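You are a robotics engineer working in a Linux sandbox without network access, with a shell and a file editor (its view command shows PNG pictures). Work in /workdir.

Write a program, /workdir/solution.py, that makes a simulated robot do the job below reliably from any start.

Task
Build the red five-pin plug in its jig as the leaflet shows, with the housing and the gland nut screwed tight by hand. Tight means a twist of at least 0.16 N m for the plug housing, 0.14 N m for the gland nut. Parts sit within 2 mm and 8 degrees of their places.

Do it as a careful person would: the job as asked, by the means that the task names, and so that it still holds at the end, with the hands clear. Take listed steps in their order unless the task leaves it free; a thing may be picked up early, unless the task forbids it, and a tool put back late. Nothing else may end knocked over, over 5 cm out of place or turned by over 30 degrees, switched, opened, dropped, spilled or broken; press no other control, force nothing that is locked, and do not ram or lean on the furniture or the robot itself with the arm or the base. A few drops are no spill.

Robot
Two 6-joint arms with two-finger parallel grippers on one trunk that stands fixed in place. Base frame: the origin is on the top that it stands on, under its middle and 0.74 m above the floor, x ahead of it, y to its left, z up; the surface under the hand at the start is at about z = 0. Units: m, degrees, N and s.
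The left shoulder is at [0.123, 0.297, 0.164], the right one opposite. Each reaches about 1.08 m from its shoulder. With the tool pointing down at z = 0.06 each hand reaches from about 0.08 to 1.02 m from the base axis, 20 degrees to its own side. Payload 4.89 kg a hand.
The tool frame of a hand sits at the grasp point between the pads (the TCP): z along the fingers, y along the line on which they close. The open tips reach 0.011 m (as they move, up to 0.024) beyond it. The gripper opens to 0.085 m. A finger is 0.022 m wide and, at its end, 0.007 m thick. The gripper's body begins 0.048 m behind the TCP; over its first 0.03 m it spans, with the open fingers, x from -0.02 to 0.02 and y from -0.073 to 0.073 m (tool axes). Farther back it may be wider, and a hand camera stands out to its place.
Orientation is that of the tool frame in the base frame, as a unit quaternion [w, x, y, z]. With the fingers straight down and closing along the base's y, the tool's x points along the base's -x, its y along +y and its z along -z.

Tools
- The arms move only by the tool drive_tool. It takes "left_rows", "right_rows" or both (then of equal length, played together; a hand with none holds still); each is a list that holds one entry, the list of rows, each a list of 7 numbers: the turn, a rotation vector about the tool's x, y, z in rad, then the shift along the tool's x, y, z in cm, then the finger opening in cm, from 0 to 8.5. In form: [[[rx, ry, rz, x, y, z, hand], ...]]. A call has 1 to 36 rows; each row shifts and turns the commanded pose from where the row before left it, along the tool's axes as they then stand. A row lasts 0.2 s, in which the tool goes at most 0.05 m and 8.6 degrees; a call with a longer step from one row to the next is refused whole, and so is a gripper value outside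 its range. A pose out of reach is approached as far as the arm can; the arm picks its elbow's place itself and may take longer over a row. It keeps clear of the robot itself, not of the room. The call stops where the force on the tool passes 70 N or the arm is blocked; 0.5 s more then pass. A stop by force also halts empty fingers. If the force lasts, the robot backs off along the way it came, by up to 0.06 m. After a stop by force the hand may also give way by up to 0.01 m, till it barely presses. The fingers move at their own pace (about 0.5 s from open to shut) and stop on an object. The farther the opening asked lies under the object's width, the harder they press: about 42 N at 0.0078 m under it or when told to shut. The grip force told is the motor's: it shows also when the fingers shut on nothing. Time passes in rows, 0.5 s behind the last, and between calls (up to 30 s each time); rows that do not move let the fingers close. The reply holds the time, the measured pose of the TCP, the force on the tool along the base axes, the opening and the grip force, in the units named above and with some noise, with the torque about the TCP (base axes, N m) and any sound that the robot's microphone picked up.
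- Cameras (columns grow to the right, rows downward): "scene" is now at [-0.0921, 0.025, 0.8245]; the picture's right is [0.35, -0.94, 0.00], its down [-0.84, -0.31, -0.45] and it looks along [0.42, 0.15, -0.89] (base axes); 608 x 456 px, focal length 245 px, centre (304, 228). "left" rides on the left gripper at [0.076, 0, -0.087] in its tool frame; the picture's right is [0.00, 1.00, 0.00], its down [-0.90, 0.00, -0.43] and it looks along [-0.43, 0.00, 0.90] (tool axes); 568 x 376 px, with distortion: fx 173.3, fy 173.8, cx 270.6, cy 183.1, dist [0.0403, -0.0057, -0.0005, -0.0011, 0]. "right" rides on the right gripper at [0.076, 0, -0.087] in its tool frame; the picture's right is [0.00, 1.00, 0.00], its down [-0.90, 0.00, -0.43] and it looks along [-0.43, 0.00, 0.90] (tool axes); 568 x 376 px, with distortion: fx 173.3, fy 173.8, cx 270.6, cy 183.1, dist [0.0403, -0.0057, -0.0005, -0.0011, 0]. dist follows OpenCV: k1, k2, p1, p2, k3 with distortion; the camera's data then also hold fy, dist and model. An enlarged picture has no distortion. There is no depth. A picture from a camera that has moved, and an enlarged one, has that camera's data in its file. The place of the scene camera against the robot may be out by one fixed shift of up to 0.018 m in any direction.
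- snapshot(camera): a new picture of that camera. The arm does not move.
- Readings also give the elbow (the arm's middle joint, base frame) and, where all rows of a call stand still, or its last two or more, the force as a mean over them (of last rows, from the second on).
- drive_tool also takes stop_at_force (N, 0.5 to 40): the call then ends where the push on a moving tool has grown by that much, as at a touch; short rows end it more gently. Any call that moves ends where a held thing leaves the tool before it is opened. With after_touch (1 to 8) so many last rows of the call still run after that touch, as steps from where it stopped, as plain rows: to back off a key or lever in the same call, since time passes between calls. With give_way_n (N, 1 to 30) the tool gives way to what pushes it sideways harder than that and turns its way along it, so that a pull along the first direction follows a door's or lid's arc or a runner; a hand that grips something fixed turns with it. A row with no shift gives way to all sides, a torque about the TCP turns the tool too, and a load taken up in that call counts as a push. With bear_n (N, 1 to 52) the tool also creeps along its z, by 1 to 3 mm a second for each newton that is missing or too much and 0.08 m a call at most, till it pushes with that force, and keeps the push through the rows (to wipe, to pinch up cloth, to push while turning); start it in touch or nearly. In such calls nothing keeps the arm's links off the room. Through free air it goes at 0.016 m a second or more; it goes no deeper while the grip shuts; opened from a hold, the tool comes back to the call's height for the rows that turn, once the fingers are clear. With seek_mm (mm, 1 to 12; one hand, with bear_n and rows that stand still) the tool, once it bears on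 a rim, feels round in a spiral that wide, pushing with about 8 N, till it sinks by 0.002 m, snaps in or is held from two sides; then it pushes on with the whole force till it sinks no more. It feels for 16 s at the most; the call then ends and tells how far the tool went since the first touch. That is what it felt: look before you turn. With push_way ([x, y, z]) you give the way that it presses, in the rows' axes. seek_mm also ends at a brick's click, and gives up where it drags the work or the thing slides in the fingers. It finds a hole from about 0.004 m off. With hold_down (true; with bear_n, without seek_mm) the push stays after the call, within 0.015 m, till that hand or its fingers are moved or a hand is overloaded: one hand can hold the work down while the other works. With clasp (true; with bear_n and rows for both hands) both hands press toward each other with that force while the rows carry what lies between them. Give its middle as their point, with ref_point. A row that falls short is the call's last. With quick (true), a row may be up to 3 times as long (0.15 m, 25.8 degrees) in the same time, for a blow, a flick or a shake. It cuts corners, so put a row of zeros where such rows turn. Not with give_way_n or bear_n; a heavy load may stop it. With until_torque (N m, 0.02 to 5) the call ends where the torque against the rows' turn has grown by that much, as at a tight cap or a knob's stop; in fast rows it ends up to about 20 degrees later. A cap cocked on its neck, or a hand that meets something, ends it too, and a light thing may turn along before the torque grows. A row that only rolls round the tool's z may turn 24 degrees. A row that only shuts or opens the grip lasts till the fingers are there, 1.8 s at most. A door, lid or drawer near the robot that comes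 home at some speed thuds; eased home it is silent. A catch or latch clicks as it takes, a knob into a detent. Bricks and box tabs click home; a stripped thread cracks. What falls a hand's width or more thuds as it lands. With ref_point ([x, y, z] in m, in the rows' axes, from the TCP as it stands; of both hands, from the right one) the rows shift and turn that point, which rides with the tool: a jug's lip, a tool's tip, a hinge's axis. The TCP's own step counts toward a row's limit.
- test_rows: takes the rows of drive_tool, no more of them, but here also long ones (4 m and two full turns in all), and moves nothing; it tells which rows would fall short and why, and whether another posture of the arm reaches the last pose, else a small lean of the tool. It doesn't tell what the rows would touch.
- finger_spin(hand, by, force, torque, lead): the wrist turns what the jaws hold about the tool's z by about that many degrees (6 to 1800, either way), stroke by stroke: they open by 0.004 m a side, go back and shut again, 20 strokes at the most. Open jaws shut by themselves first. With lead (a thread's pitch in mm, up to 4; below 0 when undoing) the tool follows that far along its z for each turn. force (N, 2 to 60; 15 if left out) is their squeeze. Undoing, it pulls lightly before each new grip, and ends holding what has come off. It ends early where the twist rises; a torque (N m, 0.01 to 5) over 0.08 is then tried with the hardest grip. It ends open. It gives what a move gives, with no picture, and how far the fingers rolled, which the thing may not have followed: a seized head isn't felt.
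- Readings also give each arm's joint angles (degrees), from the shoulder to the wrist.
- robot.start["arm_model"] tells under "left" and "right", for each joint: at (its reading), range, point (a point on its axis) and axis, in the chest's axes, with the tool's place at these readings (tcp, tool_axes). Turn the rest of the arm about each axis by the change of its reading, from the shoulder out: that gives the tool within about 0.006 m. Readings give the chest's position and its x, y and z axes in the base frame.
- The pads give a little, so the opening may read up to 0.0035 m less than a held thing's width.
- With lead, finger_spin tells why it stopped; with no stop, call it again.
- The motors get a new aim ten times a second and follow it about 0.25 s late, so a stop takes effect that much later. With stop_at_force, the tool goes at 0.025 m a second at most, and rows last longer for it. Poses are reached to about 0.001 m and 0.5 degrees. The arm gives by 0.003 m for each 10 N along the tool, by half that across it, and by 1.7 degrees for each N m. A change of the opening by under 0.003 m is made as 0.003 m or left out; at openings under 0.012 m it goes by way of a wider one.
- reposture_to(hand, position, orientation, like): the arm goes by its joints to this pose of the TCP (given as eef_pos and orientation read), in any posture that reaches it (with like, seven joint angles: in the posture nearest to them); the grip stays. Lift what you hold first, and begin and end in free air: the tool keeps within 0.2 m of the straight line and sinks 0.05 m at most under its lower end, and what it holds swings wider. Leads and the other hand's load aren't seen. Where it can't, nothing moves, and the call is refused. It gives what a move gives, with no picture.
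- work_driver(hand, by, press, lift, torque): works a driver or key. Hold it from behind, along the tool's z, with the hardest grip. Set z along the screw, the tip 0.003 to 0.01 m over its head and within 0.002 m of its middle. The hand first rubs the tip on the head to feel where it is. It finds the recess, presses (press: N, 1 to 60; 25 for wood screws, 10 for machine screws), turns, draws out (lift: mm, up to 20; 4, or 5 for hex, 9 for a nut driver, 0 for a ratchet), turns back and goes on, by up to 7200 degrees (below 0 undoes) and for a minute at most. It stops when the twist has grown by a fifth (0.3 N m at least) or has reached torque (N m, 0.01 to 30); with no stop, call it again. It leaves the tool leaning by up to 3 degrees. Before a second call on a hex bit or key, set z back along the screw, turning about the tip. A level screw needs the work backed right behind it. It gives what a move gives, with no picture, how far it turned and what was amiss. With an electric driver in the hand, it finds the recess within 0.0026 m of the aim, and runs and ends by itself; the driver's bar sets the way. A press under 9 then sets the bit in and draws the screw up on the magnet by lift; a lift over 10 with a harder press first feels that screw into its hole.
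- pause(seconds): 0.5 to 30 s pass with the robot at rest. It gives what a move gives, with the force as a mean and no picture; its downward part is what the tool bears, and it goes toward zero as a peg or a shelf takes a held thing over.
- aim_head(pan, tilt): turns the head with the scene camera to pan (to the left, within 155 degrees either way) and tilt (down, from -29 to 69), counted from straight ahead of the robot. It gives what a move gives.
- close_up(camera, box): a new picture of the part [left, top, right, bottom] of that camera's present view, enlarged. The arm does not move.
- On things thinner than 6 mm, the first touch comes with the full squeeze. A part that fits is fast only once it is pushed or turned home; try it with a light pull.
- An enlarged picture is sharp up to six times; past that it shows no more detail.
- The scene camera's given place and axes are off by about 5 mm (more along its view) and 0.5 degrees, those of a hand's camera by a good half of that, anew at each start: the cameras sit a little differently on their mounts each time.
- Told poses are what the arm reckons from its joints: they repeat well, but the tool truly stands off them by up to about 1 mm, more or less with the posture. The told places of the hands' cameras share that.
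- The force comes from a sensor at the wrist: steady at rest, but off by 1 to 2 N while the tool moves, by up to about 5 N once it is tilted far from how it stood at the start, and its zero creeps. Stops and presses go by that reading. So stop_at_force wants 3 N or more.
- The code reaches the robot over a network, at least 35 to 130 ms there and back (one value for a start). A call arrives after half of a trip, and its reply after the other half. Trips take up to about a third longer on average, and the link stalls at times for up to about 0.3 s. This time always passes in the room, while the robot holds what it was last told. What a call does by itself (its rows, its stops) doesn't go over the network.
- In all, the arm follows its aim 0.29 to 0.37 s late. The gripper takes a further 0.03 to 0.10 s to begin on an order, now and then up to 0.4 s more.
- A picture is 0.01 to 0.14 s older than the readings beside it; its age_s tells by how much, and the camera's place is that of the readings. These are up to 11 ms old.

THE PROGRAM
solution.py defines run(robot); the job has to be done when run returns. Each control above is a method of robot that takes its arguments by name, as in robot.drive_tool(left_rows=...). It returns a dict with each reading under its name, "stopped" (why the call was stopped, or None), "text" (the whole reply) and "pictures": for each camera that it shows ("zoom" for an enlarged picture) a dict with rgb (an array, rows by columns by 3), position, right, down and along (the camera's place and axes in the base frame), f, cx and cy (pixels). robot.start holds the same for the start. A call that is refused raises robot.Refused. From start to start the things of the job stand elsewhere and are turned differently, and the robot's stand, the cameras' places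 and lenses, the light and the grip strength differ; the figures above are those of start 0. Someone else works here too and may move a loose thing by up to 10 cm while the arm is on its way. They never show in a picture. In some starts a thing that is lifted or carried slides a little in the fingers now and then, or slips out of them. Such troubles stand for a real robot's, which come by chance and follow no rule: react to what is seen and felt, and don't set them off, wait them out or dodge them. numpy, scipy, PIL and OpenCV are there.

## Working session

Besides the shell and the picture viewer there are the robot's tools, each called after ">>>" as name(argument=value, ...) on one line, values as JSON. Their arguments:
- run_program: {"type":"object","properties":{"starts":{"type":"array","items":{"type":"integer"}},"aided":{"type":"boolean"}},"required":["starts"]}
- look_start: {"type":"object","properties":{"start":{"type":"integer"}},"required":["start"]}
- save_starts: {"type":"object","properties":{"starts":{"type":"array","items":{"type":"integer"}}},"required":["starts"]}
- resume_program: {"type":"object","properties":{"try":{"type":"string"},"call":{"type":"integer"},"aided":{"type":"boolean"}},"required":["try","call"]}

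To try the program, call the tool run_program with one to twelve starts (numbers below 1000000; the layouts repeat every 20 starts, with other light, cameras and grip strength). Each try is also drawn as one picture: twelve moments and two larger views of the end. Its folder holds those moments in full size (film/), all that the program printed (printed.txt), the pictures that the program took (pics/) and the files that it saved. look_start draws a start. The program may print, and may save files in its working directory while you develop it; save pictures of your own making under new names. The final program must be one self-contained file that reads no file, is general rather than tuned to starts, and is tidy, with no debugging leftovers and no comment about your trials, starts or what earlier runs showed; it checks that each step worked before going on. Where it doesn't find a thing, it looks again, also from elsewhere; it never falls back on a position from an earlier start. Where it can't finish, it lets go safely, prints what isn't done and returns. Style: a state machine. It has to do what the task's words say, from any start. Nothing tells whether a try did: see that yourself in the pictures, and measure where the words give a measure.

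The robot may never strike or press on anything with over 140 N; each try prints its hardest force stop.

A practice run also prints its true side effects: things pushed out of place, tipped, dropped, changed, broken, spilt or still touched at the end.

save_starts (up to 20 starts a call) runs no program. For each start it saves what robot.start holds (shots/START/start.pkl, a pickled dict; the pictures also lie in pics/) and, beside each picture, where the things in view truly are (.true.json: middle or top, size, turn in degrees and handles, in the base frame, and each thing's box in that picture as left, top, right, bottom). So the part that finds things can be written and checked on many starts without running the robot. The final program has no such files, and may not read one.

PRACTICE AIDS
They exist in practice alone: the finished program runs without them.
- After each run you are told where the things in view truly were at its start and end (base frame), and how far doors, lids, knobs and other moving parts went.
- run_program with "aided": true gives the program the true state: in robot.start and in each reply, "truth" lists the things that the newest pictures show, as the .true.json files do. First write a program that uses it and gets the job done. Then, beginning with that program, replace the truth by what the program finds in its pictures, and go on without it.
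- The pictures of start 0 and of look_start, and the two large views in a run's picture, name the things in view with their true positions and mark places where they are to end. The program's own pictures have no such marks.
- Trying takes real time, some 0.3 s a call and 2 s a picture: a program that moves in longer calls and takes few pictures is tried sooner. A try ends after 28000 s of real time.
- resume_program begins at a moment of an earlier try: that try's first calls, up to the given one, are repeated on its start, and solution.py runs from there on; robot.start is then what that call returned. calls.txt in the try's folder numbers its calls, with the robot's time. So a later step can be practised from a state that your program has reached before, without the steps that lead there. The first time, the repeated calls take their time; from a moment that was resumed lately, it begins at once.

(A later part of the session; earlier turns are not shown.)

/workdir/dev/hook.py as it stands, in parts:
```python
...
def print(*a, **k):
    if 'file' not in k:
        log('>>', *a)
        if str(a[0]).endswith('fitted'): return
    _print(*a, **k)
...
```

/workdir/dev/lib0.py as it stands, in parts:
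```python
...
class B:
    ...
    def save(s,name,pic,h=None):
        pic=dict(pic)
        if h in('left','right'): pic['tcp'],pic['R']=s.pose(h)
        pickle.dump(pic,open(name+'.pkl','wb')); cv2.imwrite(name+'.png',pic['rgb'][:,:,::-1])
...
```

>>> run_program(starts=[300,301,302,303,304,305,306,307,308,309,310,311])

```text
start 300: the program ran to its end; ended at 675 s after 340 calls; force stops 0; side effects: none; picture: runs/058_start300/film.png
truly, at the start (base frame, m): plug shroud middle [0.316, 0.352, 0.031], turned -99.0 degrees; pin retainer middle [0.373, -0.035, 0.01], turned -78.0 degrees; gasket middle [0.234, 0.367, 0.007], turned -99.0 degrees; cable seal middle [0.386, -0.099, 0.013], turned -78.0 degrees; clamp ring middle [0.397, -0.15, 0.01], turned -78.0 degrees; plug housing middle [0.329, 0.436, 0.036], turned -99.0 degrees; gland nut middle [0.248, 0.453, 0.017], turned -99.0 degrees; five-pin plug leaflet middle [0.588, 0.102, 0.133], turned -94.0 degrees; gland tray middle [0.384, -0.089, 0.007], turned -78.0 degrees; housing tray middle [0.283, 0.401, 0.007], turned -99.0 degrees; electric cross screwdriver shaft middle [0.34, 0.92, 0.055], turned to 0.0 degrees (shut 0.0, open 360.0)
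truly, at the end (base frame, m): plug shroud middle [0.298, 0.15, 0.039], turned -89.0 degrees; gasket middle [0.3, 0.149, 0.052], turned -99.0 degrees; cable seal middle [0.3, 0.15, 0.118], turned -77.0 degrees; plug housing middle [0.3, 0.15, 0.087], turned -99.0 degrees; gland nut middle [0.3, 0.15, 0.123], turned -99.0 degrees; scorched tier middle [0.38, -0.39, 0.021], turned -90.0 degrees; housing tray middle [0.283, 0.401, 0.007], turned -99.0 degrees; gland tray middle [0.384, -0.089, 0.007], turned -78.0 degrees; tower lid middle [0.275, -0.39, 0.007], turned -90.0 degrees; socket tier middle [0.38, -0.49, 0.021], turned -90.0 degrees; charger tier middle [0.275, -0.49, 0.015], turned -90.0 degrees
truly, parts that move: electric cross screwdriver shaft turns from 0 (shut) to 360 (open) degrees: 0 at the start, 0 to 0 on the way, 0 at the end
shroud: fitted
gasket: fitted
earth pin: fitted
thin pin: fitted
thin pin: fitted
thin pin: fitted
thin pin: fitted
retainer: fitted
housing: fitted
cable seal: fitted
clamp ring: fitted
gland nut: fitted
The plug is built.

start 301: the program ran to its end; ended at 618 s after 275 calls; force stops 0; side effects: none; picture: runs/058_start301/film.png
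truly, at the start (base frame, m): plug shroud middle [0.397, 0.157, 0.031], turned -103.0 degrees; pin retainer middle [0.449, -0.138, 0.01], turned -100.0 degrees; gasket middle [0.317, 0.177, 0.007], turned -103.0 degrees; cable seal middle [0.438, -0.202, 0.013], turned -100.0 degrees; clamp ring middle [0.429, -0.253, 0.01], turned -100.0 degrees; thick earth pin middle [0.203, -0.205, 0.038], turned -122.0 degrees; plug housing middle [0.416, 0.24, 0.036], turned -103.0 degrees; gland nut middle [0.337, 0.261, 0.017], turned -103.0 degrees; five-pin plug leaflet middle [0.622, -0.002, 0.133], turned -90.0 degrees; housing tray middle [0.367, 0.208, 0.007], turned -103.0 degrees; gland tray middle [0.44, -0.192, 0.007], turned -100.0 degrees; scorched tier middle [0.38, -0.54, 0.021], turned -90.0 degrees; socket tier middle [0.38, -0.64, 0.021], turned -90.0 degrees; tower lid middle [0.275, -0.54, 0.007], turned -90.0 degrees
truly, at the end (base frame, m): plug shroud middle [0.297, 0.0, 0.039], turned -90.0 degrees; pin retainer middle [0.3, 0.0, 0.071], turned -89.0 degrees; gasket middle [0.299, 0.0, 0.052], turned -102.0 degrees; cable seal middle [0.299, 0.0, 0.118], turned -100.0 degrees; clamp ring middle [0.3, 0.0, 0.124], turned -100.0 degrees; plug housing middle [0.3, 0.0, 0.087], turned -102.0 degrees; gland nut middle [0.3, 0.0, 0.123], turned -103.0 degrees; scorched tier middle [0.38, -0.54, 0.021], turned -90.0 degrees; tower lid middle [0.275, -0.54, 0.007], turned -90.0 degrees; housing tray middle [0.367, 0.208, 0.007], turned -103.0 degrees; pin holder middle [0.203, -0.205, 0.014], turned -122.0 degrees; gland tray middle [0.44, -0.192, 0.007], turned -100.0 degrees; socket tier middle [0.38, -0.64, 0.021], turned -90.0 degrees; charger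 tier middle [0.275, -0.64, 0.015], turned -90.0 degrees; electric cross screwdriver middle [0.339, 0.77, 0.159], turned -90.0 degrees
shroud: fitted
gasket: fitted
earth pin: fitted
thin pin: fitted
thin pin: fitted
thin pin: fitted
thin pin: fitted
retainer: fitted
housing: fitted
cable seal: fitted
clamp ring: fitted
gland nut: fitted
The plug is built.

start 302: the program ran to its end; ended at 631 s after 282 calls; force stops 0; side effects: none; picture: runs/058_start302/film.png
truly, at the start (base frame, m): plug shroud middle [0.292, 0.161, 0.031], turned -63.0 degrees; pin retainer middle [0.358, -0.177, 0.01], turned -92.0 degrees; gasket middle [0.218, 0.124, 0.007], turned -63.0 degrees; cable seal middle [0.355, -0.242, 0.013], turned -92.0 degrees; clamp ring middle [0.354, -0.294, 0.01], turned -92.0 degrees; plug housing middle [0.253, 0.236, 0.036], turned -63.0 degrees; gland nut middle [0.178, 0.202, 0.017], turned -63.0 degrees; five-pin plug leaflet middle [0.579, -0.029, 0.133], turned -92.0 degrees; tower leaflet middle [0.614, -0.78, 0.133], turned -90.0 degrees; housing tray middle [0.236, 0.181, 0.007], turned -63.0 degrees; gland tray middle [0.356, -0.232, 0.007], turned -92.0 degrees
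truly, at the end (base frame, m): plug shroud middle [0.298, 0.0, 0.039], turned -91.0 degrees; pin retainer middle [0.3, 0.0, 0.071], turned -91.0 degrees; gasket middle [0.3, -0.001, 0.052], turned -65.0 degrees; cable seal middle [0.299, -0.001, 0.118], turned -94.0 degrees; clamp ring middle [0.299, 0.0, 0.124], turned -95.0 degrees; plug housing middle [0.3, 0.0, 0.087], turned -64.0 degrees; gland nut middle [0.3, 0.0, 0.123], turned -65.0 degrees; scorched tier middle [0.38, -0.54, 0.021], turned -90.0 degrees; gland tray middle [0.356, -0.232, 0.007], turned -92.0 degrees; tower lid middle [0.275, -0.54, 0.007], turned -90.0 degrees; housing tray middle [0.236, 0.181, 0.007], turned -63.0 degrees; socket tier middle [0.38, -0.64, 0.021], turned -90.0 degrees; charger tier middle [0.275, -0.64, 0.015], turned -90.0 degrees; pin holder middle [0.202, -0.145, 0.014], turned -78.0 degrees; electric cross screwdriver middle [0.339, 0.77, 0.159], turned -90.0 degrees
shroud: fitted
gasket: fitted
earth pin: fitted
thin pin: fitted
thin pin: fitted
thin pin: fitted
thin pin: fitted
retainer: fitted
housing: fitted
cable seal: fitted
clamp ring: fitted
gland nut: fitted
The plug is built.

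start 303: the program ran to its end; ended at 662 s after 317 calls; force stops 0; side effects: none; picture: runs/058_start303/film.png
truly, at the start (base frame, m): plug shroud middle [0.315, 0.295, 0.031], turned -77.0 degrees; pin retainer middle [0.316, -0.045, 0.01], turned -88.0 degrees; gasket middle [0.235, 0.276, 0.007], turned -77.0 degrees; cable seal middle [0.319, -0.11, 0.013], turned -88.0 degrees; clamp ring middle [0.321, -0.162, 0.01], turned -88.0 degrees; plug housing middle [0.295, 0.377, 0.036], turned -77.0 degrees; gland nut middle [0.214, 0.361, 0.017], turned -77.0 degrees; five-pin plug leaflet middle [0.512, 0.086, 0.133], turned -91.0 degrees; housing tray middle [0.266, 0.327, 0.007], turned -77.0 degrees; gland tray middle [0.318, -0.1, 0.007], turned -88.0 degrees
truly, at the end (base frame, m): plug shroud middle [0.198, 0.1, 0.039], turned -89.0 degrees; pin retainer middle [0.2, 0.099, 0.071], turned -88.0 degrees; gasket middle [0.2, 0.099, 0.052], turned -77.0 degrees; cable seal middle [0.2, 0.1, 0.118], turned -87.0 degrees; clamp ring middle [0.2, 0.099, 0.124], turned -85.0 degrees; plug housing middle [0.2, 0.1, 0.087], turned -74.0 degrees; gland nut middle [0.2, 0.1, 0.123], turned -74.0 degrees; scorched tier middle [0.28, -0.44, 0.021], turned -90.0 degrees; housing tray middle [0.266, 0.327, 0.007], turned -77.0 degrees; gland tray middle [0.318, -0.1, 0.007], turned -88.0 degrees; tower lid middle [0.175, -0.44, 0.007], turned -90.0 degrees; socket tier middle [0.28, -0.54, 0.021], turned -90.0 degrees; pin holder middle [0.122, -0.093, 0.014], turned -68.0 degrees; charger tier middle [0.175, -0.54, 0.015], turned -90.0 degrees
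shroud: fitted
gasket: fitted
earth pin: fitted
thin pin: fitted
thin pin: fitted
thin pin: fitted
thin pin: fitted
retainer: fitted
housing: fitted
cable seal: fitted
clamp ring: fitted
gland nut: fitted
The plug is built.

start 304: the program ran to its end; ended at 645 s after 323 calls; force stops 0; side effects: none; picture: runs/058_start304/film.png
truly, at the start (base frame, m): plug shroud middle [0.286, 0.244, 0.031], turned -120.0 degrees; pin retainer middle [0.285, -0.085, 0.01], turned -122.0 degrees; gasket middle [0.214, 0.286, 0.007], turned -120.0 degrees; cable seal middle [0.25, -0.14, 0.013], turned -122.0 degrees; clamp ring middle [0.223, -0.184, 0.01], turned -122.0 degrees; plug housing middle [0.327, 0.318, 0.036], turned -120.0 degrees; gland nut middle [0.258, 0.362, 0.017], turned -120.0 degrees; five-pin plug leaflet middle [0.532, 0.161, 0.133], turned -93.0 degrees; housing tray middle [0.272, 0.302, 0.007], turned -120.0 degrees; scorched tier middle [0.33, -0.44, 0.021], turned -90.0 degrees; gland tray middle [0.256, -0.132, 0.007], turned -122.0 degrees
truly, at the end (base frame, m): plug shroud middle [0.248, 0.1, 0.039], turned -89.0 degrees; gasket middle [0.25, 0.1, 0.052], turned -103.0 degrees; cable seal middle [0.249, 0.1, 0.118], turned -119.0 degrees; plug housing middle [0.25, 0.1, 0.087], turned -119.0 degrees; gland nut middle [0.25, 0.1, 0.123], turned -119.0 degrees; scorched tier middle [0.33, -0.44, 0.021], turned -90.0 degrees; gland tray middle [0.256, -0.132, 0.007], turned -122.0 degrees; tower lid middle [0.225, -0.44, 0.007], turned -90.0 degrees; housing tray middle [0.272, 0.302, 0.007], turned -120.0 degrees; socket tier middle [0.33, -0.54, 0.021], turned -90.0 degrees; charger tier middle [0.225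, -0.54, 0.015], turned -90.0 degrees; electric cross screwdriver middle [0.289, 0.87, 0.159], turned -90.0 degrees; five-pin plug leaflet middle [0.532, 0.161, 0.133], turned -93.0 degrees
shroud: fitted
gasket: fitted
earth pin: fitted
thin pin: fitted
thin pin: fitted
thin pin: fitted
thin pin: fitted
retainer: fitted
housing: fitted
cable seal: fitted
clamp ring: fitted
gland nut: fitted
The plug is built.

start 305: the program ran to its end; ended at 654 s after 301 calls; force stops 0; side effects: none; picture: runs/058_start305/film.png
truly, at the start (base frame, m): plug shroud middle [0.332, 0.246, 0.031], turned -113.0 degrees; pin retainer middle [0.323, -0.095, 0.01], turned -73.0 degrees; gasket middle [0.256, 0.279, 0.007], turned -113.0 degrees; cable seal middle [0.342, -0.157, 0.013], turned -73.0 degrees; clamp ring middle [0.358, -0.207, 0.01], turned -73.0 degrees; plug housing middle [0.364, 0.324, 0.036], turned -113.0 degrees; gland nut middle [0.29, 0.359, 0.017], turned -113.0 degrees; five-pin plug leaflet middle [0.573, 0.142, 0.133], turned -91.0 degrees; gland tray middle [0.339, -0.148, 0.007], turned -73.0 degrees; housing tray middle [0.311, 0.301, 0.007], turned -113.0 degrees
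truly, at the end (base frame, m): plug shroud middle [0.298, 0.1, 0.039], turned -89.0 degrees; pin retainer middle [0.3, 0.099, 0.071], turned -90.0 degrees; gasket middle [0.3, 0.099, 0.052], turned -127.0 degrees; cable seal middle [0.3, 0.099, 0.118], turned -75.0 degrees; clamp ring middle [0.299, 0.1, 0.124], turned -73.0 degrees; plug housing middle [0.3, 0.1, 0.087], turned -112.0 degrees; gland nut middle [0.3, 0.1, 0.123], turned -113.0 degrees; scorched tier middle [0.38, -0.44, 0.021], turned -90.0 degrees; gland tray middle [0.339, -0.148, 0.007], turned -73.0 degrees; tower lid middle [0.275, -0.44, 0.007], turned -90.0 degrees; housing tray middle [0.311, 0.301, 0.007], turned -113.0 degrees; socket tier middle [0.38, -0.54, 0.021], turned -90.0 degrees; charger tier middle [0.275, -0.54, 0.015], turned -90.0 degrees; electric cross screwdriver middle [0.339, 0.87, 0.159], turned -90.0 degrees
shroud: fitted
gasket: fitted
earth pin: fitted
thin pin: fitted
thin pin: fitted
thin pin: fitted
thin pin: fitted
retainer: fitted
housing: fitted
cable seal: fitted
clamp ring: fitted
gland nut: fitted
The plug is built.

start 306: the program ran to its end; ended at 638 s after 294 calls; force stops 0; side effects: none; picture: runs/058_start306/film.png
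truly, at the start (base frame, m): plug shroud middle [0.3, 0.163, 0.031], turned -93.0 degrees; pin retainer middle [0.385, -0.144, 0.01], turned -91.0 degrees; gasket middle [0.218, 0.168, 0.007], turned -93.0 degrees; cable seal middle [0.384, -0.209, 0.013], turned -91.0 degrees; clamp ring middle [0.384, -0.261, 0.01], turned -91.0 degrees; plug housing middle [0.304, 0.247, 0.036], turned -93.0 degrees; gland nut middle [0.222, 0.255, 0.017], turned -93.0 degrees; five-pin plug leaflet middle [0.593, -0.034, 0.133], turned -94.0 degrees; scorched tier middle [0.38, -0.54, 0.021], turned -90.0 degrees; socket tier middle [0.38, -0.64, 0.021], turned -90.0 degrees; tower leaflet middle [0.614, -0.78, 0.133], turned -90.0 degrees; tower foot middle [0.305, -0.78, 0.07], turned -90.0 degrees; gland tray middle [0.384, -0.199, 0.007], turned -91.0 degrees
truly, at the end (base frame, m): plug shroud middle [0.298, 0.0, 0.039], turned -91.0 degrees; gasket middle [0.3, -0.001, 0.052], turned -97.0 degrees; cable seal middle [0.3, -0.001, 0.118], turned -95.0 degrees; plug housing middle [0.3, 0.0, 0.087], turned -95.0 degrees; gland nut middle [0.3, 0.0, 0.123], turned -94.0 degrees; scorched tier middle [0.38, -0.54, 0.021], turned -90.0 degrees; tower lid middle [0.275, -0.54, 0.007], turned -90.0 degrees; gland tray middle [0.384, -0.199, 0.007], turned -91.0 degrees; housing tray middle [0.262, 0.208, 0.007], turned -93.0 degrees; pin holder middle [0.213, -0.187, 0.014], turned -108.0 degrees; socket tier middle [0.38, -0.64, 0.021], turned -90.0 degrees; charger tier middle [0.275, -0.64, 0.015], turned -90.0 degrees; electric cross screwdriver middle [0.339, 0.77, 0.159], turned -90.0 degrees
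shroud: fitted
gasket: fitted
earth pin: fitted
thin pin: fitted
thin pin: fitted
thin pin: fitted
thin pin: fitted
retainer: fitted
housing: fitted
cable seal: fitted
clamp ring: fitted
gland nut: fitted
The plug is built.

start 307: the program ran to its end; ended at 626 s after 293 calls; force stops 0; side effects: none; picture: runs/058_start307/film.png
truly, at the start (base frame, m): plug shroud middle [0.278, 0.161, 0.031], turned -75.0 degrees; pin retainer middle [0.369, -0.129, 0.01], turned -92.0 degrees; gasket middle [0.198, 0.14, 0.007], turned -75.0 degrees; cable seal middle [0.367, -0.194, 0.013], turned -92.0 degrees; clamp ring middle [0.365, -0.246, 0.01], turned -92.0 degrees; plug housing middle [0.255, 0.243, 0.036], turned -75.0 degrees; gland nut middle [0.175, 0.224, 0.017], turned -75.0 degrees; five-pin plug leaflet middle [0.572, 0.051, 0.133], turned -94.0 degrees; scorched tier middle [0.38, -0.54, 0.021], turned -90.0 degrees; socket tier middle [0.38, -0.64, 0.021], turned -90.0 degrees; tower lid middle [0.275, -0.54, 0.007], turned -90.0 degrees; gland tray middle [0.367, -0.184, 0.007], turned -92.0 degrees; charger tier middle [0.275, -0.64, 0.015], turned -90.0 degrees; tower leaflet middle [0.614, -0.78, 0.133], turned -90.0 degrees
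truly, at the end (base frame, m): plug shroud middle [0.298, 0.0, 0.039], turned -90.0 degrees; gasket middle [0.3, -0.001, 0.052], turned -74.0 degrees; cable seal middle [0.3, -0.001, 0.118], turned -105.0 degrees; plug housing middle [0.3, 0.0, 0.087], turned -75.0 degrees; gland nut middle [0.3, 0.0, 0.123], turned -74.0 degrees; scorched tier middle [0.38, -0.54, 0.021], turned -90.0 degrees; tower lid middle [0.275, -0.54, 0.007], turned -90.0 degrees; gland tray middle [0.367, -0.184, 0.007], turned -92.0 degrees; housing tray middle [0.227, 0.192, 0.007], turned -75.0 degrees; socket tier middle [0.38, -0.64, 0.021], turned -90.0 degrees; charger tier middle [0.275, -0.64, 0.015], turned -90.0 degrees; electric cross screwdriver middle [0.339, 0.77, 0.159], turned -90.0 degrees; pin holder middle [0.168, -0.147, 0.014], turned -75.0 degrees
shroud: fitted
gasket: fitted
earth pin: fitted
thin pin: fitted
thin pin: fitted
thin pin: fitted
thin pin: fitted
retainer: fitted
housing: fitted
cable seal: fitted
clamp ring: fitted
gland nut: fitted
The plug is built.

start 308: the program ran to its end; ended at 639 s after 280 calls; force stops 0; side effects: none; picture: runs/058_start308/film.png
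truly, at the start (base frame, m): plug shroud middle [0.331, 0.216, 0.031], turned -62.0 degrees; pin retainer middle [0.282, -0.194, 0.01], turned -74.0 degrees; gasket middle [0.257, 0.178, 0.007], turned -62.0 degrees; cable seal middle [0.301, -0.256, 0.013], turned -74.0 degrees; clamp ring middle [0.315, -0.306, 0.01], turned -74.0 degrees; plug housing middle [0.29, 0.291, 0.036], turned -62.0 degrees; gland nut middle [0.216, 0.255, 0.017], turned -62.0 degrees; five-pin plug leaflet middle [0.602, 0.079, 0.133], turned -92.0 degrees; scorched tier middle [0.38, -0.54, 0.021], turned -90.0 degrees
truly, at the end (base frame, m): plug shroud middle [0.298, 0.0, 0.039], turned -91.0 degrees; gasket middle [0.3, 0.0, 0.052], turned -62.0 degrees; cable seal middle [0.3, -0.001, 0.118], turned -75.0 degrees; plug housing middle [0.3, 0.0, 0.087], turned -64.0 degrees; gland nut middle [0.3, 0.0, 0.123], turned -65.0 degrees; scorched tier middle [0.38, -0.54, 0.021], turned -90.0 degrees; gland tray middle [0.298, -0.247, 0.007], turned -74.0 degrees; housing tray middle [0.274, 0.235, 0.007], turned -62.0 degrees; tower lid middle [0.275, -0.54, 0.007], turned -90.0 degrees; socket tier middle [0.38, -0.64, 0.021], turned -90.0 degrees; charger tier middle [0.275, -0.64, 0.015], turned -90.0 degrees; electric cross screwdriver middle [0.339, 0.77, 0.159], turned -90.0 degrees
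shroud: fitted
gasket: fitted
earth pin: fitted
thin pin: fitted
thin pin: fitted
thin pin: fitted
thin pin: fitted
retainer: fitted
housing: fitted
cable seal: fitted
clamp ring: fitted
gland nut: fitted
The plug is built.

start 309: the program ran to its end; ended at 653 s after 281 calls; force stops 0; side effects: none; picture: runs/058_start309/film.png
truly, at the start (base frame, m): plug shroud middle [0.318, 0.169, 0.031], turned -117.0 degrees; pin retainer middle [0.338, -0.13, 0.01], turned -78.0 degrees; gasket middle [0.245, 0.208, 0.007], turned -117.0 degrees; cable seal middle [0.351, -0.194, 0.013], turned -78.0 degrees; clamp ring middle [0.362, -0.245, 0.01], turned -78.0 degrees; plug housing middle [0.357, 0.245, 0.036], turned -117.0 degrees; gland nut middle [0.285, 0.286, 0.017], turned -117.0 degrees; five-pin plug leaflet middle [0.59, 0.021, 0.133], turned -83.0 degrees; scorched tier middle [0.38, -0.54, 0.021], turned -90.0 degrees; gland tray middle [0.349, -0.184, 0.007], turned -78.0 degrees; socket tier middle [0.38, -0.64, 0.021], turned -90.0 degrees; housing tray middle [0.302, 0.226, 0.007], turned -117.0 degrees; tower leaflet middle [0.614, -0.78, 0.133], turned -90.0 degrees; pin holder middle [0.213, -0.196, 0.014], turned -84.0 degrees
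truly, at the end (base frame, m): plug shroud middle [0.298, 0.0, 0.039], turned -89.0 degrees; pin retainer middle [0.3, 0.0, 0.071], turned -89.0 degrees; gasket middle [0.3, 0.0, 0.052], turned -117.0 degrees; cable seal middle [0.3, 0.0, 0.118], turned -103.0 degrees; clamp ring middle [0.3, -0.001, 0.124], turned -76.0 degrees; plug housing middle [0.3, 0.0, 0.087], turned -121.0 degrees; gland nut middle [0.3, 0.0, 0.123], turned -110.0 degrees; scorched tier middle [0.38, -0.54, 0.021], turned -90.0 degrees; housing tray middle [0.302, 0.226, 0.007], turned -117.0 degrees; tower lid middle [0.275, -0.54, 0.007], turned -90.0 degrees; gland tray middle [0.349, -0.184, 0.007], turned -78.0 degrees; pin holder middle [0.213, -0.196, 0.014], turned -84.0 degrees; socket tier middle [0.38, -0.64, 0.021], turned -90.0 degrees; charger tier middle [0.275, -0.64, 0.015], turned -90.0 degrees; electric cross screwdriver middle [0.339, 0.77, 0.159], turned -90.0 degrees
shroud: fitted
gasket: fitted
earth pin: fitted
thin pin: fitted
thin pin: fitted
thin pin: fitted
thin pin: fitted
retainer: fitted
housing: fitted
cable seal: fitted
clamp ring: fitted
gland nut: fitted
The plug is built.

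start 310: the program ran to its end; ended at 646 s after 295 calls; force stops 0; side effects: none; picture: runs/058_start310/film.png
truly, at the start (base frame, m): plug shroud middle [0.282, 0.185, 0.031], turned -108.0 degrees; pin retainer middle [0.391, -0.164, 0.01], turned -99.0 degrees; gasket middle [0.204, 0.212, 0.007], turned -108.0 degrees; cable seal middle [0.382, -0.228, 0.013], turned -99.0 degrees; clamp ring middle [0.374, -0.28, 0.01], turned -99.0 degrees; plug housing middle [0.308, 0.266, 0.036], turned -108.0 degrees; gland nut middle [0.231, 0.295, 0.017], turned -108.0 degrees; five-pin plug leaflet middle [0.574, 0.076, 0.133], turned -93.0 degrees; gland tray middle [0.383, -0.218, 0.007], turned -99.0 degrees; scorched tier middle [0.38, -0.54, 0.021], turned -90.0 degrees; tower lid middle [0.275, -0.54, 0.007], turned -90.0 degrees; socket tier middle [0.38, -0.64, 0.021], turned -90.0 degrees; pin holder middle [0.203, -0.177, 0.014], turned -111.0 degrees; housing tray middle [0.257, 0.239, 0.007], turned -108.0 degrees; charger tier middle [0.275, -0.64, 0.015], turned -90.0 degrees
truly, at the end (base frame, m): plug shroud middle [0.298, 0.0, 0.039], turned -89.0 degrees; pin retainer middle [0.3, 0.0, 0.071], turned -89.0 degrees; gasket middle [0.3, -0.001, 0.052], turned -108.0 degrees; cable seal middle [0.3, -0.001, 0.118], turned -107.0 degrees; clamp ring middle [0.3, 0.0, 0.124], turned -100.0 degrees; plug housing middle [0.3, 0.0, 0.087], turned -107.0 degrees; gland nut middle [0.3, 0.0, 0.123], turned -105.0 degrees; scorched tier middle [0.38, -0.54, 0.021], turned -90.0 degrees; tower lid middle [0.275, -0.54, 0.007], turned -90.0 degrees; housing tray middle [0.257, 0.239, 0.007], turned -108.0 degrees;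 gland tray middle [0.383, -0.218, 0.007], turned -99.0 degrees; pin holder middle [0.203, -0.177, 0.014], turned -111.0 degrees; socket tier middle [0.38, -0.64, 0.021], turned -90.0 degrees; charger tier middle [0.275, -0.64, 0.015], turned -90.0 degrees; electric cross screwdriver middle [0.339, 0.77, 0.159], turned -90.0 degrees
shroud: fitted
gasket: fitted
earth pin: fitted
thin pin: fitted
thin pin: fitted
thin pin: fitted
thin pin: fitted
retainer: fitted
housing: fitted
cable seal: fitted
clamp ring: fitted
gland nut: fitted
The plug is built.

start 311: the program ran to its end; ended at 688 s after 325 calls; force stops 0; side effects: none; picture: runs/058_start311/film.png
truly, at the start (base frame, m): plug shroud middle [0.245, 0.161, 0.031], turned -67.0 degrees; pin retainer middle [0.322, -0.137, 0.01], turned -96.0 degrees; gasket middle [0.169, 0.129, 0.007], turned -67.0 degrees; cable seal middle [0.315, -0.202, 0.013], turned -96.0 degrees; clamp ring middle [0.31, -0.254, 0.01], turned -96.0 degrees; plug housing middle [0.211, 0.239, 0.036], turned -67.0 degrees; gland nut middle [0.134, 0.209, 0.017], turned -67.0 degrees; five-pin plug leaflet middle [0.54, 0.049, 0.133], turned -99.0 degrees; gland tray middle [0.316, -0.192, 0.007], turned -96.0 degrees; tower leaflet middle [0.564, -0.78, 0.133], turned -90.0 degrees; housing tray middle [0.191, 0.184, 0.007], turned -67.0 degrees; pin holder middle [0.14, -0.124, 0.014], turned -57.0 degrees
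truly, at the end (base frame, m): plug shroud middle [0.248, 0.0, 0.039], turned -89.0 degrees; pin retainer middle [0.25, 0.0, 0.071], turned -89.0 degrees; gasket middle [0.25, -0.001, 0.052], turned -65.0 degrees; cable seal middle [0.25, 0.001, 0.118], turned -109.0 degrees; clamp ring middle [0.25, 0.0, 0.124], turned -80.0 degrees; plug housing middle [0.25, 0.0, 0.087], turned -65.0 degrees; gland nut middle [0.25, 0.0, 0.123], turned -66.0 degrees; scorched tier middle [0.33, -0.54, 0.021], turned -90.0 degrees; gland tray middle [0.316, -0.192, 0.007], turned -96.0 degrees; tower lid middle [0.225, -0.54, 0.007], turned -90.0 degrees; socket tier middle [0.33, -0.64, 0.021], turned -90.0 degrees; housing tray middle [0.191, 0.184, 0.007], turned -67.0 degrees; charger tier middle [0.225, -0.64, 0.015], turned -90.0 degrees; electric cross screwdriver middle [0.289, 0.77, 0.159], turned -90.0 degrees
shroud: fitted
gasket: fitted
earth pin: fitted
thin pin: fitted
thin pin: fitted
thin pin: fitted
thin pin: fitted
retainer: fitted
housing: fitted
cable seal: fitted
clamp ring: fitted
gland nut: fitted
The plug is built.
```

View /workdir/runs/058_start304/film.png

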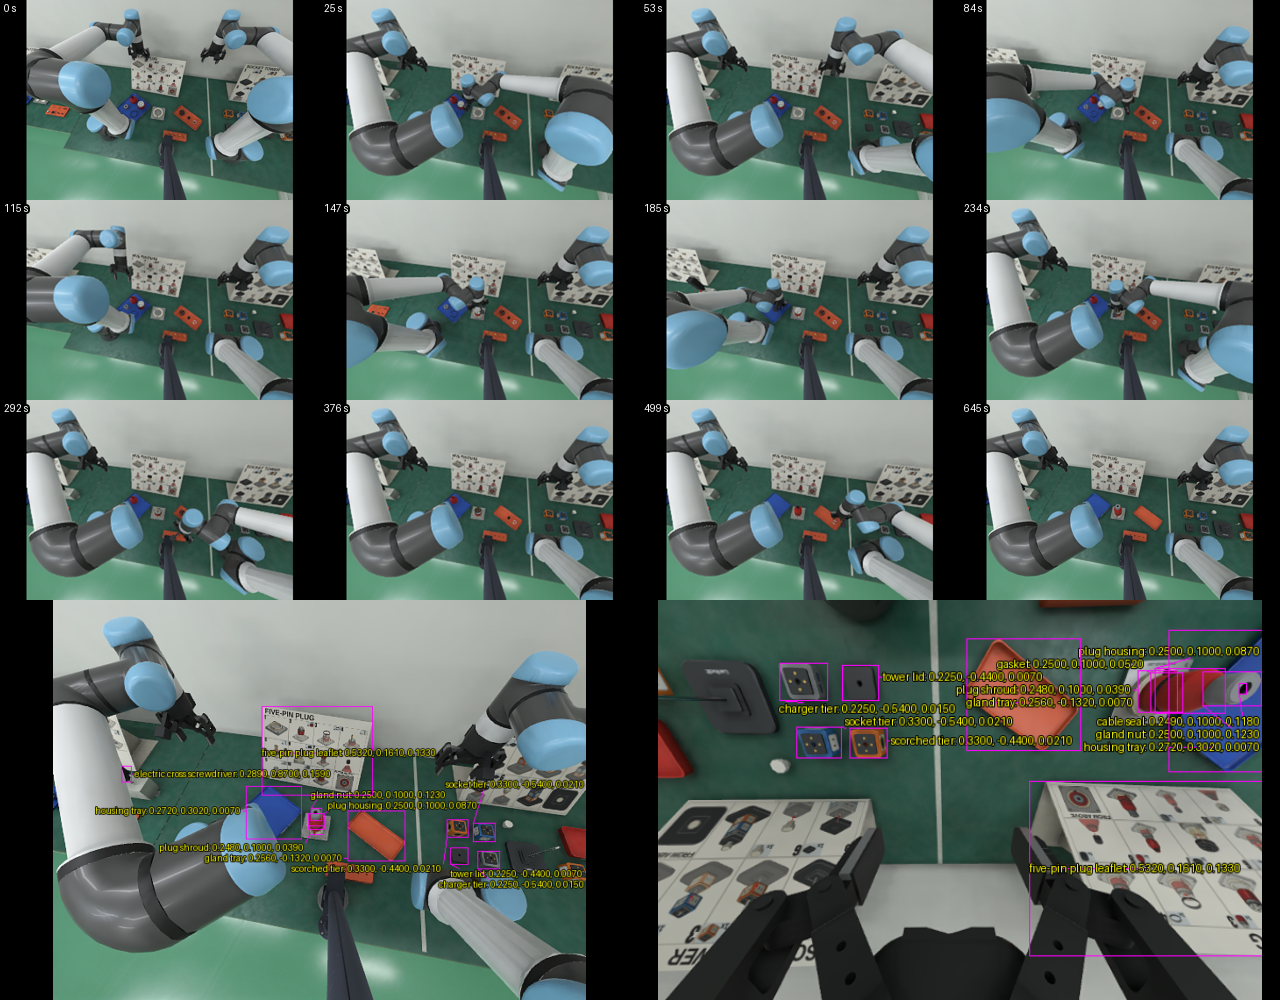

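```bash
cd /workdir; for s in 300 301 302 303 304 305 306 307 308 309 310 311; do echo "== $s"; grep -c . runs/058_start$s/calls.txt; grep -i "finger_spin" runs/058_start$s/calls.txt | cut -c1-200 | tail -4; done | head -70; sed -n 1,12p runs/058_start304/calls.txt | cut -c1-200
```

```text
== 300
340
279 470.2 s finger_spin
335 643.7 s finger_spin
336 664.4 s finger_spin
== 301
275
216 424.1 s finger_spin
271 603.9 s finger_spin
== 302
282
208 427.1 s finger_spin
278 617.4 s finger_spin
== 303
317
251 457.5 s finger_spin
313 647.4 s finger_spin
== 304
323
253 449.1 s finger_spin
319 631.2 s finger_spin
== 305
301
229 451.8 s finger_spin
296 622.6 s finger_spin
297 644.1 s finger_spin
== 306
294
225 443.9 s finger_spin
290 625.3 s finger_spin
== 307
293
222 435.9 s finger_spin
289 613.2 s finger_spin
== 308
280
210 436.8 s finger_spin
276 625.0 s finger_spin
== 309
281
223 459.0 s finger_spin
277 639.4 s finger_spin
== 310
295
224 448.9 s finger_spin
291 633.1 s finger_spin
== 311
325
255 494.8 s finger_spin
321 674.8 s finger_spin
1 1.8 s drive_tool
2 3.3 s drive_tool
3 5.6 s drive_tool
4 8.3 s drive_tool
5 11.8 s drive_tool
6 11.9 s close_up
7 15.8 s drive_tool
8 19.1 s drive_tool
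9 19.2 s test_rows
10 20.7 s drive_tool
11 20.8 s close_up
12 20.9 s test_rows
```

```bash
cd /workdir && ls dev | tr '\n' ' '; echo; grep -n "def screw" -A48 src/f_job.py | head -120; grep -n "def inspect" -A40 src/f_job.py
```

```text
_r.py cal1.py col.py dr.py drops.py e1.py e10.py e11.py e2.py e3.py e4.py e5.py e6.py e7.py e8.py e9.py ends.py fall.py force.py fresh.py g1.py hook.py js.py lib0.py look1.py m2.pkl off.py once.py ov.py pins.py pk.py pk2.py probe.py prof.py s1.py s2.py s3.py s4.py st.py stop1.py sub.py sum.py t1.py t10.py t11.py t12.py t13.py t14.py t15.py t16.py t17.py t18.py t19.py t2.py t20.py t21.py t22.py t23.py t24.py t25.py t26.py t27.py t28.py t29.py t3.py t30.py t31.py t32.py t33.py t4.py t40.py t41.py t42.py t43.py t44.py t5.py t6.py t7.py t8.py t9.py tile.py top.py unscrew2.py vis0.py why.py 
628:    def screw(self):
629-        """Turns the part home by hand, until the wrist feels that it is tight."""
630-        self.count("tighten it", 6)
631-        arm, step = self.arm, self.step
632-        if not self.get_round():
633-            return self.doubt()
634-        self.tight = any("rose to the torque" in arm.spin(angle, step.lead, step.twist) for angle in (1500, 400))
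635-        self.withdraw()
636-        return self.inspect
637-
638-    def unscrew(self):
639-        """Takes a part that went tight too soon off its thread, to start it anew."""
640-        self.count("start its thread", 3)
641-        arm, step = self.arm, self.step
642-        self.tight = False
643-        if not self.get_round():
644-            return self.doubt()
645-        if not any("has come off" in arm.spin(-1200, -step.lead, 3 * step.twist) for _ in range(3)):
646-            self.withdraw()
647-            return self.inspect
648-        arm.grip(step.width - step.squeeze)
649-        self.held = inverse(step.grasp(0, 0))
650-        return self.carry
651-
652-    def find_on_seat(self, view):
653-        """How the present part lies on its seat, level or cocked: its pose and the share of its edges found."""
654-        shape, seat, assembly = self.step.shape, self.seat(self.arm), self.assembly(self.arm)
655-        guesses = [(seat, 1.5, 1.5), (seat, 8, 6)]
656-        if not isinstance(shape, Pin):
657-            guesses += [(shift(z=7) @ seat @ turn(x, y), 4, 6) for x, y, _ in circle(12, 0, 8)[0]]
658-        fits = [fit_pose([view], shape, guess, [1.5, 1.5, rise, lean, lean, 4 * shape.keyed], assembly)
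659-                for guess, rise, lean in guesses]
660-
661-        def merit(fit):
662-            frame, support = fit
663-            colour = 0 if isinstance(shape, Pin) else match_colours(view, shape, frame)[0]
664-            return support + 0.5 * colour - 0.005 * tilt(frame)
665-
666-        return max(fits, key=merit)
667-
668-    def inspect(self):
669-        """Looks whether the part sits where it belongs, from a second side if in doubt."""
670-        self.count("see it seated", 20)
671-        arm, step = self.arm, self.step
672-        shape, seat = step.shape, self.seat(arm)
673-        middle = apply(seat, UP * shape.height * 0.7)
674-        yaw, self.target = np.clip(arm.yaw, -60, 60), Sighting(0, shape, seat)
675-        for yaw in (yaw, yaw - np.copysign(60, yaw)):
676-            self.travel(arm, pointing_down(*middle[:2], self.top_with_part() + 45, yaw), opening=85)
668:    def inspect(self):
669-        """Looks whether the part sits where it belongs, from a second side if in doubt."""
670-        self.count("see it seated", 20)
671-        arm, step = self.arm, self.step
672-        shape, seat = step.shape, self.seat(arm)
673-        middle = apply(seat, UP * shape.height * 0.7)
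674-        yaw, self.target = np.clip(arm.yaw, -60, 60), Sighting(0, shape, seat)
675-        for yaw in (yaw, yaw - np.copysign(60, yaw)):
676-            self.travel(arm, pointing_down(*middle[:2], self.top_with_part() + 45, yaw), opening=85)
677-            view = arm.look(middle, max(2 * shape.radius, 30) + 30)
678-            frame, support = self.find_on_seat(view)
679-            seated = -2 < frame[2, 3] - seat[2, 3] < 2.4 and tilt(frame) < 4 and apart(frame, seat) < 2.5
680-            if support > 0.52 and seated and (self.tight or not step.lead):
681-                frame, _ = fit_pose([view], shape, seat, [1.5, 1.5, 0, 0, 0, 4 * shape.keyed], self.assembly(arm))
682-                return self.next_step(inverse(arm.jig) @ frame)
683-            if support > max(0.52, self.target.score) and frame[2, 3] > seat[2, 3] - 2:
684-                self.target = Sighting(support, shape, frame)
685-        if not self.target.score:
686-            self.let_go_at(origin(seat))
687-            return self.search
688-        if self.tight:
689-            return self.unscrew
690-        if step.lead:
691-            return self.screw if tilt(self.target.frame) < 8 else self.doubt()
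692-        return self.press if self.count("press it home", 9) % 4 else self.doubt()
693-
694-    def press(self):
695-        """Presses the high side of a part down with one finger of the open hand, first on top, then at its rim."""
696-        arm, shape, opening = self.arm, self.step.shape, 70.0
697-        seat, high = self.seat(arm), bearing(-self.target.frame[:3, 2])
698-        outward = apply(turn(z=high), [1, 0, 0])
699-        for inset in (7.0, 2.5):
700-            tip = origin(seat) + (shape.radius - inset - opening / 2) * outward + shape.height * UP
701-            tool = pointing_down(*tip + finger_reach(opening) * UP, wrap(2 * high - 180) / 2)
702-            above = at_height(tool, self.top_with_part() + finger_reach(opening) + 10)
703-            arm.move(at_height(above, arm.aim[2, 3]), opening=opening)
704-            arm.move_exactly(above)
705-            arm.feel(origin(tool) - UP - origin(arm.aim), 5, step=2.5)
706-            arm.move(shift(*3 * outward + UP) @ arm.aim, shift(*3 * outward) @ above)
707-        return self.inspect
708-
```

```bash
cd /workdir && python3 - <<'E'
import os
d='runs/058_start304/pics'
f=sorted(x for x in os.listdir(d) if x.endswith('.png') or x.endswith('.jpg'))
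print(len(f), f[:5], f[-30:])
E
grep -n "close_up\|snapshot" runs/058_start304/calls.txt | wc -l
```

```text
58 ['000_left.png', '000_right.png', '000_scene.png', '008_zoom.png', '014_zoom.png'] ['170_zoom.png', '177_zoom.png', '185_zoom.png', '188_zoom.png', '195_zoom.png', '203_zoom.png', '206_zoom.png', '213_zoom.png', '220_zoom.png', '224_zoom.png', '230_zoom.png', '238_zoom.png', '241_zoom.png', '247_zoom.png', '255_zoom.png', '258_zoom.png', '265_zoom.png', '272_zoom.png', '277_zoom.png', '283_zoom.png', '294_zoom.png', '298_zoom.png', '305_zoom.png', '313_zoom.png', '316_zoom.png', '323_zoom.png', '330_zoom.png', '346_zoom.png', '352_zoom.png', '365_zoom.png']
55
```

```bash
cd /workdir && python3 - <<'E'
import os
from PIL import Image, ImageDraw
rows=[]
S=[300,304,306,307,308]
W=212
im=Image.new('RGB',(W*6,W*len(S)))
for r,s in enumerate(S):
    d=f'runs/058_start{s}/pics'
    f=sorted(x for x in os.listdir(d) if x.endswith('zoom.png'))
    print(s,len(f),[x[:3] for x in f[-26:]])
E
cat dev/tile.py | head -20
```

```text
300 53 ['171', '179', '182', '189', '198', '212', '219', '229', '265', '272', '280', '283', '289', '299', '303', '310', '320', '324', '331', '338', '341', '348', '356', '360', '367', '381']
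304 55 ['195', '203', '206', '213', '220', '224', '230', '238', '241', '247', '255', '258', '265', '272', '277', '283', '294', '298', '305', '313', '316', '323', '330', '346', '352', '365']
306 56 ['165', '173', '177', '184', '191', '195', '201', '209', '212', '218', '226', '229', '236', '243', '248', '254', '265', '269', '276', '283', '286', '293', '300', '316', '322', '335']
307 55 ['160', '168', '171', '180', '188', '191', '198', '205', '209', '215', '223', '226', '233', '240', '245', '251', '262', '266', '273', '280', '283', '290', '297', '313', '320', '333']
308 53 ['146', '154', '157', '164', '172', '175', '182', '190', '194', '201', '209', '212', '219', '227', '231', '239', '250', '254', '261', '268', '271', '278', '285', '301', '307', '321']
import sys,cv2,numpy as np
# usage: tile.py cols scale files...
cols=int(sys.argv[1]); sc=float(sys.argv[2]); fs=sys.argv[3:]
g=[cv2.imread(f) for f in fs]
H,W=g[0].shape[:2]
out=[]
for f,i in zip(fs,g):
    k=min(W/i.shape[1],H/i.shape[0])*sc
    i=cv2.resize(i,None,fx=k,fy=k,interpolation=cv2.INTER_CUBIC if k>1 else cv2.INTER_AREA)
    c=np.zeros((int(H*sc)+2,int(W*sc)+2,3),np.uint8); c[:i.shape[0],:i.shape[1]]=i
    cv2.putText(c,f.split('/')[-1][:-4],(4,14),0,.45,(0,255,255),1); out.append(c)
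while len(out)%cols: out.append(out[0]*0)
cv2.imwrite('/workdir/v.png',np.vstack([np.hstack(out[i:i+cols]) for i in range(0,len(out),cols)]))
```

```bash
cd /workdir && python3 - <<'E'
import os
from PIL import Image, ImageDraw
S=[300,304,306,307,308]
W=212
im=Image.new('RGB',(W*6,W*len(S)))
dr=ImageDraw.Draw(im)
for r,s in enumerate(S):
    d=f'runs/058_start{s}/pics'
    f=sorted(x for x in os.listdir(d) if x.endswith('zoom.png'))
    for c,k in enumerate((-16,-13,-10,-7,-4,-1)):
        i=Image.open(f'{d}/{f[k]}').convert('RGB')
        w,h=i.size; m=min(w,h)
        i=i.crop(((w-m)//2,(h-m)//2,(w+m)//2,(h+m)//2)).resize((W,W))
        im.paste(i,(c*W,r*W)); dr.text((c*W+3,r*W+3),f'{s} {f[k][:3]}',fill=(255,255,0))
im.save('check058.png')
E
```

```text
(no output)
```

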